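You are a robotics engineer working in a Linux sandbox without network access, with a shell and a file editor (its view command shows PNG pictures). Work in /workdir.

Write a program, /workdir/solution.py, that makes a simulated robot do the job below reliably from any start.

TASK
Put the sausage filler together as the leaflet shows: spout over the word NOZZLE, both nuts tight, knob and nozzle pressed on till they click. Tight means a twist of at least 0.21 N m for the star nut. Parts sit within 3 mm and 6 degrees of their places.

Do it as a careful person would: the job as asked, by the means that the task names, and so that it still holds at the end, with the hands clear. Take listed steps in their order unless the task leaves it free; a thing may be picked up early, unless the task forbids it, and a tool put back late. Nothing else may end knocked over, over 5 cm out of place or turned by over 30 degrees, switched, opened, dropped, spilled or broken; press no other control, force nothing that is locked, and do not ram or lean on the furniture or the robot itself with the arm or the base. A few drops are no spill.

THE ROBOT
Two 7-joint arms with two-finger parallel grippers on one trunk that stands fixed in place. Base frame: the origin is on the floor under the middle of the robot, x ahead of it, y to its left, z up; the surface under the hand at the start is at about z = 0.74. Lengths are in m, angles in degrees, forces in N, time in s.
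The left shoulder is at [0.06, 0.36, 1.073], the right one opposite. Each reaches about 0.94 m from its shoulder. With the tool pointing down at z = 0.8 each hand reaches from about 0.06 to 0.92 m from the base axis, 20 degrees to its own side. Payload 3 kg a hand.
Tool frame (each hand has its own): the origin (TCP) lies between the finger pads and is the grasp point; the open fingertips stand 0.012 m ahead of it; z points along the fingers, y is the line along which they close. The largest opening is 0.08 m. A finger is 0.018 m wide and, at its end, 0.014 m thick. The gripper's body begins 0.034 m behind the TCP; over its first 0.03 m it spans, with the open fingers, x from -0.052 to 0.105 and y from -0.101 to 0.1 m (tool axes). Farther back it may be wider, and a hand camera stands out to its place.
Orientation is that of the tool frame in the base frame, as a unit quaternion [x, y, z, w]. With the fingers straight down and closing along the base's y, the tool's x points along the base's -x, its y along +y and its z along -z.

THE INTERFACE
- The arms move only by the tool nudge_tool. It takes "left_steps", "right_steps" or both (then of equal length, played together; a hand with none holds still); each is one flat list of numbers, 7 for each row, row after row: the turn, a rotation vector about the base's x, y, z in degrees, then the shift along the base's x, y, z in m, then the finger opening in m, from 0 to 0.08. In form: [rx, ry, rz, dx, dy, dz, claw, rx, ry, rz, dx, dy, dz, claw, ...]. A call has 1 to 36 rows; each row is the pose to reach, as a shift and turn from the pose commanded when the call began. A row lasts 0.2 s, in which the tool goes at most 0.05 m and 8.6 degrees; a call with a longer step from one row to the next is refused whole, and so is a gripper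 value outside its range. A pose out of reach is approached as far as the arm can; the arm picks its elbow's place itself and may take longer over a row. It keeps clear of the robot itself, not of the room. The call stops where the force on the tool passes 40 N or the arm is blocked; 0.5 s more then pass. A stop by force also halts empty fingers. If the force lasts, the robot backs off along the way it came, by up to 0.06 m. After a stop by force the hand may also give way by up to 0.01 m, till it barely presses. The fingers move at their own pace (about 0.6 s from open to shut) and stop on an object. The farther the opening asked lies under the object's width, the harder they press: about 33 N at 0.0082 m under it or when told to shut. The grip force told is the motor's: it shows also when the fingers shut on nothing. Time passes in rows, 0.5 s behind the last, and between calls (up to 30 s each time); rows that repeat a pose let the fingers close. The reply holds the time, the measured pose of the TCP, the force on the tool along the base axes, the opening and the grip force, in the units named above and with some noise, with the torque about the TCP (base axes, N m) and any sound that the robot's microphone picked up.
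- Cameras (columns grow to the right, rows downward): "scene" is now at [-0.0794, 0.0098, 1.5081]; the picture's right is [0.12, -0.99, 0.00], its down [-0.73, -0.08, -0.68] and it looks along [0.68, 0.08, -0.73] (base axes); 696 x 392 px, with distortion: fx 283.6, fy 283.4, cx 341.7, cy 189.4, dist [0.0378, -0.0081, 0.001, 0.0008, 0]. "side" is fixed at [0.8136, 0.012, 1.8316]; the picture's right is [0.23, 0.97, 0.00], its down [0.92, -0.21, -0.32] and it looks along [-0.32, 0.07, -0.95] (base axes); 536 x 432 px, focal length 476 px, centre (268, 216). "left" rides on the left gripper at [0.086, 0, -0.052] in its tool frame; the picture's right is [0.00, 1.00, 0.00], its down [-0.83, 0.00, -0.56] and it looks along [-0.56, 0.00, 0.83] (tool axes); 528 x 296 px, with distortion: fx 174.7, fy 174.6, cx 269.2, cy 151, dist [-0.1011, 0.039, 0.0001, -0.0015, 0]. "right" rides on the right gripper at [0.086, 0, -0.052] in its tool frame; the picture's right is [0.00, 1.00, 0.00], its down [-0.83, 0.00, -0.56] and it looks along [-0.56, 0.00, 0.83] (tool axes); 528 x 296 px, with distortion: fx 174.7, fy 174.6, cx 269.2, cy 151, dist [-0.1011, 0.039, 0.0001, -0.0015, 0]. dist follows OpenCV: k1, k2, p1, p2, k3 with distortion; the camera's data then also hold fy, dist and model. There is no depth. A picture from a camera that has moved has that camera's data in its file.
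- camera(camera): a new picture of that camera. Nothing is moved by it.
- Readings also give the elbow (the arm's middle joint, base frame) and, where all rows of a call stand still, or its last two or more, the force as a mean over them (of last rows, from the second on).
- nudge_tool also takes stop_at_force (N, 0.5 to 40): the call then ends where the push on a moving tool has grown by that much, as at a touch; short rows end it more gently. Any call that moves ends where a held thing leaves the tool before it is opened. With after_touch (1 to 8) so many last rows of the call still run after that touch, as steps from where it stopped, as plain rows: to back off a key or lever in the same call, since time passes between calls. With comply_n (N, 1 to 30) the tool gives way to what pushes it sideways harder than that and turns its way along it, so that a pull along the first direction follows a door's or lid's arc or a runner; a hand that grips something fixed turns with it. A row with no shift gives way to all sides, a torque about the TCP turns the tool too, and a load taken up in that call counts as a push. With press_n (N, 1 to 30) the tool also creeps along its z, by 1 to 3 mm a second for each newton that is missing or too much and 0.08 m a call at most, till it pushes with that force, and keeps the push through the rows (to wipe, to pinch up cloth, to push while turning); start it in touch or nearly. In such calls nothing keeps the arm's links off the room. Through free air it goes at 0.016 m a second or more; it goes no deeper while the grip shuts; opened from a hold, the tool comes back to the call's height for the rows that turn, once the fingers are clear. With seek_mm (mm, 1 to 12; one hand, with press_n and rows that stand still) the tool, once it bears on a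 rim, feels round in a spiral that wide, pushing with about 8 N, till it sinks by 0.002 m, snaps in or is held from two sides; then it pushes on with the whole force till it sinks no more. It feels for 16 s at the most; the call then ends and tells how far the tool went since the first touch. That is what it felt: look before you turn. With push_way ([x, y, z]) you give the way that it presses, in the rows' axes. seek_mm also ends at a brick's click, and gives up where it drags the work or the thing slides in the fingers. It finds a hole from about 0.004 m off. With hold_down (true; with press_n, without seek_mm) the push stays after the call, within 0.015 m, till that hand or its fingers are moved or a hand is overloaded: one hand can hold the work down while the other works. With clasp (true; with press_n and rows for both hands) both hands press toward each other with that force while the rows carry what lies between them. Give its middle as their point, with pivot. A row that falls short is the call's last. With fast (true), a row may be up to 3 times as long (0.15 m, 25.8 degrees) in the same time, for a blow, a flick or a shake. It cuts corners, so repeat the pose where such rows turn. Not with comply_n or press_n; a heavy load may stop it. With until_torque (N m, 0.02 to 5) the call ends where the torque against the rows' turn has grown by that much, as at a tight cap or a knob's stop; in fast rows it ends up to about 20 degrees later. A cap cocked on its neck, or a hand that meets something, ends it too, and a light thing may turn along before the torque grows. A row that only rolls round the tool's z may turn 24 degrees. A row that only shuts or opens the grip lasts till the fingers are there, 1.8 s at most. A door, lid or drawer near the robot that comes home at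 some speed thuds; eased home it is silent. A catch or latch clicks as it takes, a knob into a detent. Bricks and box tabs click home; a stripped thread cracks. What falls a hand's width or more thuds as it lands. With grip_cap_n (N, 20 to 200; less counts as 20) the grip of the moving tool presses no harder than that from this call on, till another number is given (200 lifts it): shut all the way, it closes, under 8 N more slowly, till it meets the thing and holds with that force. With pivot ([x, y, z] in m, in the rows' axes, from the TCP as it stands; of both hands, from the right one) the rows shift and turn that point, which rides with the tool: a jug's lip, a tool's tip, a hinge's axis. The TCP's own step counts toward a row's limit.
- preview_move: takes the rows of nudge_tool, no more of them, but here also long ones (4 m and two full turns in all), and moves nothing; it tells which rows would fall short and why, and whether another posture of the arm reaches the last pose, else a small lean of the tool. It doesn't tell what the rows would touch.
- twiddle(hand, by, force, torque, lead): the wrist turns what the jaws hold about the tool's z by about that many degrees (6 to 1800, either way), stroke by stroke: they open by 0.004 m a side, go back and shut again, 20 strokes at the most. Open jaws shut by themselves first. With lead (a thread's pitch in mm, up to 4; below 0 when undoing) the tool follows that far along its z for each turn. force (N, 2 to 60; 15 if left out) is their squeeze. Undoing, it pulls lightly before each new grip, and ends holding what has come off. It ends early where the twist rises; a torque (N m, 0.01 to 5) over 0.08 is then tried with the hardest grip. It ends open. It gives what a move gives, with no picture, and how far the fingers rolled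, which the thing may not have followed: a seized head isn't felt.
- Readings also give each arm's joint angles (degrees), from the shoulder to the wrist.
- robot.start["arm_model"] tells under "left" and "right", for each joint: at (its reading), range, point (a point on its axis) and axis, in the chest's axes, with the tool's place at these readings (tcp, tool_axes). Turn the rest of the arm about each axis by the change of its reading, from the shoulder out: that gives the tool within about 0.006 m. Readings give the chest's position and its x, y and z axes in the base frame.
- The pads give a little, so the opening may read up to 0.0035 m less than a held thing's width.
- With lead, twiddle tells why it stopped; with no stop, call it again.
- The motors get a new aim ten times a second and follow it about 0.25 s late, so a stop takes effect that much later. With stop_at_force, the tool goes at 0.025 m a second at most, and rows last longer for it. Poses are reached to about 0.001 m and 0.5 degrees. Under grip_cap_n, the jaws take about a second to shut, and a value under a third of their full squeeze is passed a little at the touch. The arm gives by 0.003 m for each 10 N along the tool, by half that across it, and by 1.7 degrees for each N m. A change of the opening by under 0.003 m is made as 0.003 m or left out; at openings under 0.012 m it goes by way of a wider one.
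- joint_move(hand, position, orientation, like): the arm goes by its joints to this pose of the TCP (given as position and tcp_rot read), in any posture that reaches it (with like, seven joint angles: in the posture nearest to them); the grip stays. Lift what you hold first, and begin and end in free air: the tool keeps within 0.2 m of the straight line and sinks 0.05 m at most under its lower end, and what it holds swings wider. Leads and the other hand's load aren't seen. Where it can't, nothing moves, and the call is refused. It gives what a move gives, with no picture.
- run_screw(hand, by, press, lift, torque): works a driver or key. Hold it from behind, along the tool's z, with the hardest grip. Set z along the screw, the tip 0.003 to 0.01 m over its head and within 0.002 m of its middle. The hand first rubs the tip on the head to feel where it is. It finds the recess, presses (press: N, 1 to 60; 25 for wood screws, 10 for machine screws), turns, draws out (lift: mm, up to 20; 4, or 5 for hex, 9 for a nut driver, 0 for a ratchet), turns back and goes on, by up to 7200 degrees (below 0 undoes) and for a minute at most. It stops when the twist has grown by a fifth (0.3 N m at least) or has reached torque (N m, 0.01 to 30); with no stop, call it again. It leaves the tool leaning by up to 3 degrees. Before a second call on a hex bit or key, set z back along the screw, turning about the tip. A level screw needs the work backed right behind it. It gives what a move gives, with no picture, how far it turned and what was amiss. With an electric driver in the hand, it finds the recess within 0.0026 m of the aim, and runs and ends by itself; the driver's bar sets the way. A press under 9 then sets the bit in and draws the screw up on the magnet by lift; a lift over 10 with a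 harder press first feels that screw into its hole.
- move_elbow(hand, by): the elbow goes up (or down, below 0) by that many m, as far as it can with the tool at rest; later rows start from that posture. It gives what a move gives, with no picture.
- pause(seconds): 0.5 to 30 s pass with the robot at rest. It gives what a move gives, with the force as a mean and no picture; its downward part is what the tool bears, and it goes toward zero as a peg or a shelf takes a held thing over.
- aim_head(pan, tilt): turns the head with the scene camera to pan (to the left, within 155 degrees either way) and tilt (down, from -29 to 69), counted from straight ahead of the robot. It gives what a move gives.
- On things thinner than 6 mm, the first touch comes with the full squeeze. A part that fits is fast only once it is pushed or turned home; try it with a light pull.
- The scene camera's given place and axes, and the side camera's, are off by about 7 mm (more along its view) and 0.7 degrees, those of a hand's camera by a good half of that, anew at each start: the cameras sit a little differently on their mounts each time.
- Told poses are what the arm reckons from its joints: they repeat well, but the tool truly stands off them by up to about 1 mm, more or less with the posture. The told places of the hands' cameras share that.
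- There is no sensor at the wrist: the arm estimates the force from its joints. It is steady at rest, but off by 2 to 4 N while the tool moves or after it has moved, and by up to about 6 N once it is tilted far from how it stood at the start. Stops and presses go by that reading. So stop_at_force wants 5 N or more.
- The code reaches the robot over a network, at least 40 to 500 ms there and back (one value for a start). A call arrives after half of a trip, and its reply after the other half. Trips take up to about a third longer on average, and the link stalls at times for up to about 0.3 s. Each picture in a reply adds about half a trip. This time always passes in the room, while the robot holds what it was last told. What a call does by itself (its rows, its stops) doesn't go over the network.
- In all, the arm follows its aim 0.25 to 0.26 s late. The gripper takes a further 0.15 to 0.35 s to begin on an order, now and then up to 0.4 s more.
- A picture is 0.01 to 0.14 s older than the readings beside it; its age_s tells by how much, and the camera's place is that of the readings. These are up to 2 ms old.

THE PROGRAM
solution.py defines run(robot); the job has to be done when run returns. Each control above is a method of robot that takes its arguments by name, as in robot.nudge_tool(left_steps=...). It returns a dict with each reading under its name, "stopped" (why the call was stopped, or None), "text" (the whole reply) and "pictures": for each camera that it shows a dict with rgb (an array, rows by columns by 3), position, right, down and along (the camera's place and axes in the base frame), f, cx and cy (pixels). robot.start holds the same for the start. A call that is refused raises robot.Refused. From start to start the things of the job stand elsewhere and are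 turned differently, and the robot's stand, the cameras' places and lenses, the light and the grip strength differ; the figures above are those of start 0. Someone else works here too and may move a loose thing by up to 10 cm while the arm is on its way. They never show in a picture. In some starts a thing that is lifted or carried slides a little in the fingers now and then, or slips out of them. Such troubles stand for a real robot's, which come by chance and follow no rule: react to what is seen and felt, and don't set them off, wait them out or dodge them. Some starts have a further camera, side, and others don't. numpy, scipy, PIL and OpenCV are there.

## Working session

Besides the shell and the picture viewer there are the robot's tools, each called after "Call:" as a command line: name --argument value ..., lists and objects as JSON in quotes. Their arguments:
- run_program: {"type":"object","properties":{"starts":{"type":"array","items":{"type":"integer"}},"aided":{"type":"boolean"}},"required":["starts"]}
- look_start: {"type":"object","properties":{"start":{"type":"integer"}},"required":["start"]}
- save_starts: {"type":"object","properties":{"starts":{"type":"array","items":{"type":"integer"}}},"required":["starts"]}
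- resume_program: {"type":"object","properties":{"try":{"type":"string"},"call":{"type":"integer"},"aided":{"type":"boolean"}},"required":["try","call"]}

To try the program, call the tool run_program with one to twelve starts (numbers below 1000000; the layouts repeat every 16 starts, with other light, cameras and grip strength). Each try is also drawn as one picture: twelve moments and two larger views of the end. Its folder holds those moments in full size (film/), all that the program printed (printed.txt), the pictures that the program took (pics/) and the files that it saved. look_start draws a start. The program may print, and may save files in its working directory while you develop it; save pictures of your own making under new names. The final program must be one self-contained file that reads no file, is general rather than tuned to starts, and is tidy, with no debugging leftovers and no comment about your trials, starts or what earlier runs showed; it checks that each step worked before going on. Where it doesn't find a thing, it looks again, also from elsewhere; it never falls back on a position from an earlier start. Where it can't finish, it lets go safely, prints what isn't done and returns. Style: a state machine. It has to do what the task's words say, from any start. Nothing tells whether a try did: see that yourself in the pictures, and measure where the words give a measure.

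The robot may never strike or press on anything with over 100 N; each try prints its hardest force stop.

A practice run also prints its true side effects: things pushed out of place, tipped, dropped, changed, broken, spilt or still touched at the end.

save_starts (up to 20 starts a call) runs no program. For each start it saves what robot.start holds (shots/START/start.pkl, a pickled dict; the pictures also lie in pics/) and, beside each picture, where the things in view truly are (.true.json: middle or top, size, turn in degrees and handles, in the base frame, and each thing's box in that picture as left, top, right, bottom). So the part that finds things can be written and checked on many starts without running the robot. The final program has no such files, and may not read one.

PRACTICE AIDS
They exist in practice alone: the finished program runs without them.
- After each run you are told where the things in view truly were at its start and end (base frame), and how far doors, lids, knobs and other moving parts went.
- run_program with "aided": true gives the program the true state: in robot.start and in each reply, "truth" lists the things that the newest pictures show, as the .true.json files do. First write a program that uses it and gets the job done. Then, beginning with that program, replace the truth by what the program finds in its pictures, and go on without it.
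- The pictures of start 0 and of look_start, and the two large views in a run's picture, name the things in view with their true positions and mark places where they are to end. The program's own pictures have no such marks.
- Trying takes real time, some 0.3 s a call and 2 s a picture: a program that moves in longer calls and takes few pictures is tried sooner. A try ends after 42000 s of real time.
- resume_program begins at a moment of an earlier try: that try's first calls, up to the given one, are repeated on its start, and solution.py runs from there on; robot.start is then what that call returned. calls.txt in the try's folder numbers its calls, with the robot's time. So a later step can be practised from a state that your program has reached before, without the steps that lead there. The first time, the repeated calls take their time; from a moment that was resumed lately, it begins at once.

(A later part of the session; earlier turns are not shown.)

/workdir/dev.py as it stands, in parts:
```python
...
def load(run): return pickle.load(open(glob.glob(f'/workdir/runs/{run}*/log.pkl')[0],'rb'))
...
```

```bash
cd /workdir; awk '$1>=655 && $1<=713' runs/032_start41/joints.txt | grep " r " | cut -c1-120; grep -E "^#(694|702|711)" runs/032_start41/log.txt | cut -c200-700; python3 - <<'E'
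import pickle
s=pickle.load(open('/workdir/shots/0/start.pkl','rb'))
m=s['arm_model']; print(m.keys()); 
for k,v in m['right'].items(): print(k,v)
E
du -sh runs; ls -la runs/031_start30
```

```text
656 r [ 0.49  -0.138  0.829] [  10   16   18  141   83   17 -127] [ 0.22 -0.31  1.35]
658 r [ 0.49  -0.137  0.794] [  10   23   18  138   91   16 -137] [ 0.25 -0.3   1.33]
660 r [ 0.49  -0.138  0.794] [  10   23   18  138   90   16 -137] [ 0.25 -0.3   1.33]
661 r [ 0.489 -0.138  0.794] [  10   23   18  138   91   16 -137] [ 0.25 -0.3   1.33]
662 r [ 0.489 -0.137  0.77 ] [  10   27   18  135   97   15 -144] [ 0.27 -0.3   1.32]
663 r [ 0.489 -0.137  0.77 ] [  10   27   18  135   97   15 -144] [ 0.27 -0.3   1.32]
664 r [ 0.489 -0.137  0.795] [  10   23   18  138   91   15 -138] [ 0.25 -0.3   1.33]
667 r [ 0.455 -0.021  0.842] [ 44  32  14 117 117 -32 -70] [ 0.22 -0.18  1.3 ]
674 r [ 0.455 -0.02   0.842] [ 44  33  14 116 117 -33 -70] [ 0.22 -0.18  1.3 ]
675 r [ 0.455 -0.021  0.842] [ 44  32  14 117 117 -32 -70] [ 0.22 -0.18  1.3 ]
677 r [ 0.461 -0.02   0.792] [ 51  38   6 117 110 -26 -60] [ 0.22 -0.15  1.27]
678 r [ 0.46  -0.019  0.791] [ 52  38   6 117 110 -27 -59] [ 0.21 -0.15  1.27]
680 r [ 0.467 -0.02   0.792] [ 49  39   8 115 111 -27 -63] [ 0.22 -0.15  1.27]
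681 r [ 0.466 -0.019  0.792] [ 50  39   7 116 110 -28 -61] [ 0.22 -0.15  1.27]
683 r [ 0.468 -0.02   0.792] [ 49  39   8 115 111 -28 -63] [ 0.22 -0.16  1.27]
684 r [ 0.467 -0.019  0.792] [ 50  39   7 116 110 -27 -62] [ 0.22 -0.16  1.27]
685 r [ 0.471 -0.02   0.791] [ 48  39   8 115 111 -27 -63] [ 0.23 -0.16  1.27]
686 r [ 0.479 -0.02   0.79 ] [ 46  40  10 113 112 -28 -66] [ 0.24 -0.16  1.26]
687 r [ 0.479 -0.02   0.79 ] [ 46  40  10 113 112 -28 -66] [ 0.24 -0.16  1.26]
689 r [ 0.485 -0.019  0.79 ] [ 40  42  16 111 110 -31 -67] [ 0.25 -0.17  1.26]
690 r [ 0.485 -0.019  0.79 ] [ 43  41  12 111 112 -29 -68] [ 0.24 -0.16  1.26]
693 r [ 0.485 -0.019  0.79 ] [ 43  41  12 111 112 -29 -68] [ 0.24 -0.16  1.26]
694 r [ 0.477 -0.019  0.819] [ 43  37  12 112 117 -30 -73] [ 0.23 -0.17  1.28]
702 r [ 0.476 -0.021  0.929] [  68   27  -22  106  164  -33 -119] [ 0.17 -0.18  1.32]
704 r [ 0.476 -0.022  0.939] [  68   25  -22  107  163  -33 -118] [ 0.17 -0.18  1.33]
706 r [ 0.474 -0.023  0.949] [  68   24  -22  107  162  -33 -118] [ 0.16 -0.19  1.33]
708 r [ 0.474 -0.024  0.959] [  71   22  -26  108  164  -33 -120] [ 0.16 -0.19  1.34]
710 r [ 0.474 -0.026  0.969] [  71   21  -26  108  163  -33 -120] [ 0.15 -0.2   1.34]
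711 r [0.51  0.165 1.015] [  52   19    2  113   80    6 -117] [ 0.17 -0.21  1.35]
713 r [ 0.621 -0.582  1.07 ] [ 14  12 -38 106   8  64 -27] [ 0.2  -0.38  1.37]
0.005 m and 0.0 degrees)
m and 1.0 degrees)
38008349685, 20.0, 10.0, 95.0, 0.0, 65.0, -110.32206199165034] p[ 510.   164.9 1014.6] F[3.2, 2.9, -3.3] w0.08  stopped (right hand): the force on the tool passed its limit at 68 N (the readings are from after the stop); the commanded pose is now the measured one
dict_keys(['left', 'right'])
at [4.4, -5.38, 5.0, 121.99, 0.52, 63.39, 9.11]
range [[-164.0, 164.0], [-99.0, 99.0], [-164.0, 164.0], [6.0, 174.0], [-164.0, 164.0], [-33.0, 179.0], [-209.0, 119.0]]
point [[0.06, -0.36, 0.0], [0.06, -0.36, 0.0], [0.0304, -0.3623, 0.3146], [0.1115, -0.3488, 0.3223], [0.4868, -0.2877, 0.224], [0.4868, -0.2877, 0.224], [0.5736, -0.2737, 0.1169]]
axis [[0.0, 0.0, 1.0], [-0.0767, 0.9971, 0.0], [-0.0935, -0.0072, 0.9956], [-0.163, 0.9866, -0.0082], [0.8826, 0.1421, -0.4482], [-0.159, 0.9873, -0.0001], [-0.0003, -0.0002, -1.0]]
slides [False, False, False, False, False, False, False]
tcp [0.5736, -0.2737, 0.0169]
tool_axes [[-1.0, -0.0006, 0.0003], [-0.0006, 1.0, -0.0002], [-0.0003, -0.0002, -1.0]]
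528M	runs
total 1656
drwxr-xr-x  2 agent agent    4096 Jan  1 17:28 .
drwxr-xr-x 98 agent agent    4096 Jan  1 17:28 ..
-rw-r--r--  1 agent agent   14964 Jan  1  1970 calls.txt
-rw-r--r--  1 agent agent 1387898 Jan  1  1970 film.png
-rw-r--r--  1 agent agent   32318 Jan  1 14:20 joints.txt
-rw-r--r--  1 agent agent   58929 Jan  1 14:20 log.txt
-rw-r--r--  1 agent agent      36 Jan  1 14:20 printed.txt
-rw-r--r--  1 agent agent   40925 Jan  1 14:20 snap.pkl
-rw-r--r--  1 agent agent  142856 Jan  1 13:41 solution.py
```

```bash
cd /workdir; awk '/== PICK step5 bush left/{p=1} p' runs/032_start50/log.txt | grep -v -E "camera|^  (base)" | cut -c1-200 | head -120
```

```text
== PICK step5 bush left direct=True cost8.8 room49 lean0 w28
#345 t749 nud l  p[488.5 115.4 869.9] F[-0.6, 1.3, -0.4] w0.047  
  follow bush [0.59, 0.48] [489.3 115.9 743.5] ax[-0.  0.  1.] yaw2.1 
#347 t752 nud l  p[488.1 116.4 830.4] F[-0.8, 0.3, 0.9] w0.047  
  follow bush [0.54, 0.54] [489.2 116.2 743.5] ax[-0.  0.  1.] yaw2.0 
#349 t754 nud l  p[488.8 116.  795.1] F[-1.6, 1.5, -0.4] w0.047  
  follow bush [0.41, 0.41] [488.9 116.4 743.5] ax[-0.  0.  1.] yaw2.1 
#351 t757 nud l stop_at_force=10 p[487.6 116.  795.2] F[-0.8, 1.4, 0.0] w0.047  
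#352 t758 nud l stop_at_force=10 p[487.7 115.9 795.7] F[-1.0, 1.1, 0.5] w0.047  
#353 t762 nud l stop_at_force=7.0 p[488.7 116.7 770.7] F[-1.5, 0.3, 1.6] w0.047  
#354 t764 nud l  p[488.7 116.7 770.7] F[-1.4, 0.3, 1.8] w0.0262  
#355 t766 nud l stop_at_force=11 p[488.8 117.  795.8] F[-0.5, 0.4, -1.7] w0.0262  
  load 0.38 [ 7.  -0.2 18. ] ax[-0.327 -0.003 -0.945] yaw119.0 
== AIM step5 bush
#358 t774 nud l  p[ 495.7  -10.8 1008. ] F[-0.1, 3.2, -1.3] w0.0262  
  load 0.36 [ 6.9  0.3 18.1] ax[-0.323 -0.005 -0.946] yaw119.2 
  stand True [0.48, 0.48] [497.4 -69.8 752.3] ax[0. 0. 1.] yaw0.4 
  stand True [0.48, 0.46] [497.3 -69.8 752.4] ax[0. 0. 1.] yaw0.4 
#360 t779 nud l stop_at_force=10 p[ 497.1  -71.2 1007.5] F[-0.8, 3.5, -0.1] w0.0262  
#361 t781 nud l stop_at_force=10 p[ 498.1  -71.1 1003.7] F[-0.4, 3.6, 0.7] w0.0262  
#362 t782 nud l stop_at_force=10 p[ 497.5  -70.8 1002.5] F[0.4, 2.5, 0.4] w0.0262  
  load 0.33 [ 6.9  0.5 18.2] ax[-0.317 -0.005 -0.948] yaw119.3 
  stand True [0.43, 0.43] [496.8 -69.9 752.5] ax[0. 0. 1.] yaw0.4 
  stand True [0.45, 0.46] [497.  -69.8 752.6] ax[0. 0. 1.] yaw0.4 
#364 t786 nud l stop_at_force=10 p[497.7 -70.9 997.2] F[-0.5, 2.2, 0.1] w0.0262  
#365 t787 nud l stop_at_force=10 p[497.7 -70.9 997.2] F[-0.3, 2.2, 0.1] w0.0262  
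  load 0.35 [ 6.9  0.5 18.2] ax[-0.312 -0.004 -0.95 ] yaw119.3 
  stand True [0.44, 0.44] [496.6 -69.7 752.6] ax[0. 0. 1.] yaw0.4 
  stand True [0.45, 0.45] [496.8 -69.7 752.7] ax[0. 0. 1.] yaw0.4 
== INSERT step5 bush
#367 t791 nud l stop_at_force=10 p[497.3 -70.8 995.3] F[-0.7, 1.3, 0.5] w0.0262  
#368 t792 nud l stop_at_force=10 p[497.4 -71.  997.4] F[-0.9, 2.4, -1.7] w0.0262  
#369 t794 nud l stop_at_force=7.0 p[497.7 -71.7 994.5] F[1.8, 1.7, -0.8] w0.0262  stopped in row 5 (left hand): TOUCH
  left 61.1 [ 0.2 -0.5]
#370 t812 nud l press_n=8.0 seek_mm=4 p[497.8 -70.2 990.8] F[-2.4, 0.4, 6.7] w0.0262  the left tool went since the first touch: [0.0, 0.0017, -0.0029]
#371 t813 nud l  p[498.  -69.5 991.1] F[-1.4, -0.4, 3.4] w0.0262  
  load 0.48 [ 9.3 -0.3 13.9] ax[-0.491  0.013 -0.871] yaw115.7 
  left 60.6 [-3.1  0.7]
  left 60.6 [-3.1  0.7]
#373 t816 nud l  p[ 497.9  -69.2 1004.3] F[0.5, 3.0, -1.1] w0.0262  
== AIM step5 bush
#375 t819 nud l  p[ 496.5  -10.3 1019.3] F[-0.3, 3.2, -0.4] w0.0262  
#376 t821 nud l  p[ 497.5  -10.7 1005.6] F[-0.3, 1.5, 0.7] w0.0262  
  load 0.49 [ 9.7 -0.5 13.6] ax[-0.492  0.021 -0.87 ] yaw114.8 
  stand True [0.41, 0.43] [496.1 -69.2 752.8] ax[0. 0. 1.] yaw0.4 
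  stand True [0.41, 0.43] [496.1 -69.2 752.8] ax[0. 0. 1.] yaw0.4 
#378 t826 nud l stop_at_force=10 p[ 498.2  -70.1 1005.8] F[-0.2, 4.0, 0.5] w0.0262  
#379 t828 nud l stop_at_force=10 p[ 498.2  -69.6 1000.5] F[-2.1, 2.1, -0.1] w0.0262  
#380 t829 nud l stop_at_force=10 p[ 498.1  -69.6 1000.6] F[-1.9, 1.9, -0.1] w0.0262  
  load 0.51 [ 9.9 -0.7 13.5] ax[-0.493  0.026 -0.87 ] yaw114.3 
  stand True [0.38, 0.39] [495.8 -69.1 752.9] ax[0. 0. 1.] yaw0.4 
  stand True [0.4, 0.4] [495.9 -69.  753. ] ax[0. 0. 1.] yaw0.4 
#382 t832 nud l stop_at_force=10 p[497.8 -68.7 995.7] F[-1.9, 1.6, 2.6] w0.0262  
#383 t834 nud l stop_at_force=10 p[497.8 -69.6 995.4] F[-0.5, 2.8, 1.7] w0.0262  
  load 0.49 [10.1 -0.5 13.4] ax[-0.494  0.025 -0.869] yaw114.4 
  stand True [0.41, 0.4] [495.4 -69.6 753.1] ax[0. 0. 1.] yaw0.4 
  stand True [0.4, 0.41] [495.6 -69.3 753.2] ax[0.001 0.    1.   ] yaw0.4 
== INSERT step5 bush
#385 t837 nud l stop_at_force=10 p[497.7 -69.3 994.4] F[-0.6, 2.4, 1.5] w0.0262  
#386 t840 nud l stop_at_force=7.0 p[497.5 -69.9 991.5] F[-0.3, 2.9, -0.4] w0.0262  stopped in row 6 (left hand): TOUCH
  left 60.2 [-0.1 -0.6]
#387 t857 nud l press_n=8.0 seek_mm=4 p[498.2 -70.  990.5] F[-2.6, 2.3, 9.2] w0.0262  the left tool went since the first touch: [0.0011, -0.0001, -0.0008]
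#388 t859 nud l  p[499.  -69.3 990.6] F[-2.7, 2.5, 4.2] w0.0262  
  load 0.49 [ 9.1 -0.5 12.4] ax[-0.491  0.024 -0.871] yaw114.5 
  left 60.8 [2.  0.3]
  left 60.8 [2.  0.3]
#390 t861 nud l  p[ 499.4  -68.5 1003.9] F[-0.4, 2.0, -1.5] w0.0262  
== AIM step5 bush
#392 t864 nud l  p[ 495.9  -10.  1018.6] F[-0.6, 1.3, 0.5] w0.0262  
#393 t866 nud l  p[ 495.8   -9.7 1005.2] F[-0.5, 1.9, 1.5] w0.0262  
  load 0.50 [ 9.  -0.6 12.4] ax[-0.488  0.028 -0.872] yaw114.1 
  stand True [0.42, 0.41] [496.  -69.5 753.2] ax[0.001 0.    1.   ] yaw0.4 
  stand True [0.42, 0.41] [496.  -69.5 753.2] ax[0.001 0.    1.   ] yaw0.4 
#395 t871 nud l stop_at_force=10 p[ 498.1  -68.9 1005.2] F[-0.3, 3.2, 0.3] w0.0262  
#396 t872 nud l stop_at_force=10 p[498.4 -69.6 999.4] F[-0.4, 1.4, 1.0] w0.0262  
#397 t874 nud l stop_at_force=10 p[ 497.6  -69.5 1000.3] F[-0.2, 1.6, 0.2] w0.0262  
  load 0.49 [ 9.4 -1.1 12.2] ax[-0.489  0.033 -0.872] yaw113.6 
  stand True [0.45, 0.45] [495.  -69.9 753.2] ax[0.001 0.    1.   ] yaw0.4 
  stand True [0.42, 0.42] [495.8 -69.7 753.2] ax[0.001 0.    1.   ] yaw0.4 
#399 t877 nud l stop_at_force=10 p[498.1 -69.2 993.7] F[-1.1, 2.0, 0.3] w0.0262  
#400 t878 nud l stop_at_force=10 p[498.2 -69.2 993.7] F[-0.3, 1.8, 1.8] w0.0262  
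  load 0.53 [ 9.4 -1.3 12.2] ax[-0.489  0.03  -0.872] yaw113.9 
  stand True [0.44, 0.44] [495.7 -70.  753.2] ax[0.001 0.    1.   ] yaw0.4 
  stand True [0.43, 0.43] [495.7 -69.9 753.2] ax[0.001 0.    1.   ] yaw0.4 
== INSERT step5 bush
#402 t882 nud l stop_at_force=10 p[498.3 -69.1 993.3] F[-1.1, 1.9, -0.1] w0.0262  
#403 t883 nud l stop_at_force=10 p[498.4 -69.1 993. ] F[-1.2, 2.0, 0.9] w0.0262  
#404 t885 nud l stop_at_force=7.0 p[498.1 -69.6 990.4] F[-0.1, 2.2, 0.9] w0.0262  stopped in row 6 (left hand): TOUCH
  left 60.7 [ 0.1 -0.6]
#405 t903 nud l press_n=8.0 seek_mm=4 p[498.7 -69.6 990.1] F[-2.3, 1.2, 7.8] w0.0262  the left tool went since the first touch: [0.0008, 0.0001, -0.0003]
#406 t904 nud l  p[499.2 -69.1 990.1] F[-1.0, 0.5, 2.9] w0.0262  
  load 0.49 [ 3.4 -1.3 17.2] ax[-0.555  0.018 -0.832] yaw113.7 
  left 58.9 [8.7 0.1]
  left 58.9 [8.7 0.1]
#408 t908 nud l  p[ 499.6  -68.9 1006. ] F[-0.2, 2.1, -1.2] w0.0262  
== AIM step5 bush
== SET_DOWN step5 bush
#410 t918 nud l  p[499.3 114.5 799.8] F[0.7, 0.4, -1.8] w0.0262  
#411 t919 nud l  p[499.4 115.1 794.4] F[-0.3, -0.4, -1.7] w0.0262  
  load 0.48 [ 4.8 -1.  16.4] ax[-0.561  0.003 -0.828] yaw115.1 
#413 t922 nud l  p[498.  113.7 784.4] F[-0.9, 0.6, 0.1] w0.0262  
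  load 0.52 [ 5.6 -0.6 15.9] ax[-0.564 -0.    -0.826] yaw115.3 
#415 t926 nud l stop_at_force=6 p[498.3 113.  768.2] F[-1.2, 0.3, -1.1] w0.0262  stopped in row 11 (left hand): TOUCH
#416 t928 nud l  p[498.3 112.7 769.2] F[-1.0, 0.7, -1.8] w0.0262  
#417 t929 nud l  p[498.4 112.7 769.1] F[-1.1, 0.7, -1.1] w0.0394  
#418 t933 nud l stop_at_force=12 p[498.2 113.2 813.9] F[-0.2, 1.1, -1.4] w0.0394  
== PLAN step5 after call 418
== SEARCH step5 bush
#420 t938 nud l  p[488.  123.6 878. ] F[-0.8, 1.9, -0.9] w0.0794  
#423 t943 nud l  p[504.1 122.8 877.8] F[-1.5, 0.3, -0.7] w0.0794  
#426 t950 nud l  p[523.8 127.1 874.3] F[-1.7, -0.2, -1.2] w0.0794  
#427 t951 nud l  p[526.6 125.6 874.4] F[-1.7, -0.6, -2.0] w0.0794  
  closely bush True 0.39 [496.6 107.7 771.8] ax[ 0.014  0.007 -1.   ] yaw60.2 
== PLAN step5 after call 428
== SEARCH step5 bush
#430 t962 nud l  p[487.4 121.7 876.6] F[0.0, 1.3, -1.6] w0.0794  
#433 t967 nud l  p[503.7 121.1 876.5] F[-1.7, 0.5, -0.6] w0.0794  
#436 t975 nud l  p[523.9 124.8 873.2] F[-1.4, -1.3, -0.7] w0.0794  
#437 t976 nud l  p[526.  124.7 873.6] F[-1.3, 0.3, -3.1] w0.0794  
  closely bush True 0.38 [496.7 107.7 771.5] ax[ 0.    -0.008 -1.   ] yaw59.2 
```

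```bash
cd /workdir && wc -l src/*.py && ls
```

```text
   109 src/00_head.py
   169 src/10_shapes.py
    58 src/15_parts.py
   206 src/20_view.py
   143 src/25_calib.py
   162 src/30_scene.py
   231 src/35_find.py
   211 src/40_arm.py
   365 src/45_plan.py
   344 src/50_worker.py
   682 src/60_job.py
  2680 total
base.py
build.sh
cal0.py
dev.py
devlog.py
ed.py
exp
lg.sh
mont.py
pics
runs
see.py
shots
sm.py
solution.py
src
start0
t1.py
t10.py
t11.py
t12.py
t13.py
t14.py
t15.py
t16.py
t17.py
t18.py
t19.py
t2.py
t20.py
t21.py
t22.py
t23.py
t24.py
t25.py
t26.py
t27.py
t28.py
t3.py
t30.py
t31.py
t32.py
t33.py
t34.py
t35.py
t36.py
t37.py
t38.py
t39.py
t3b.py
t4.py
t40.py
t41.py
t42.py
t43.py
t44.py
t45.py
t46.py
t5.py
t6.py
t7.py
t8.py
t9.py
tmp
up.py
```

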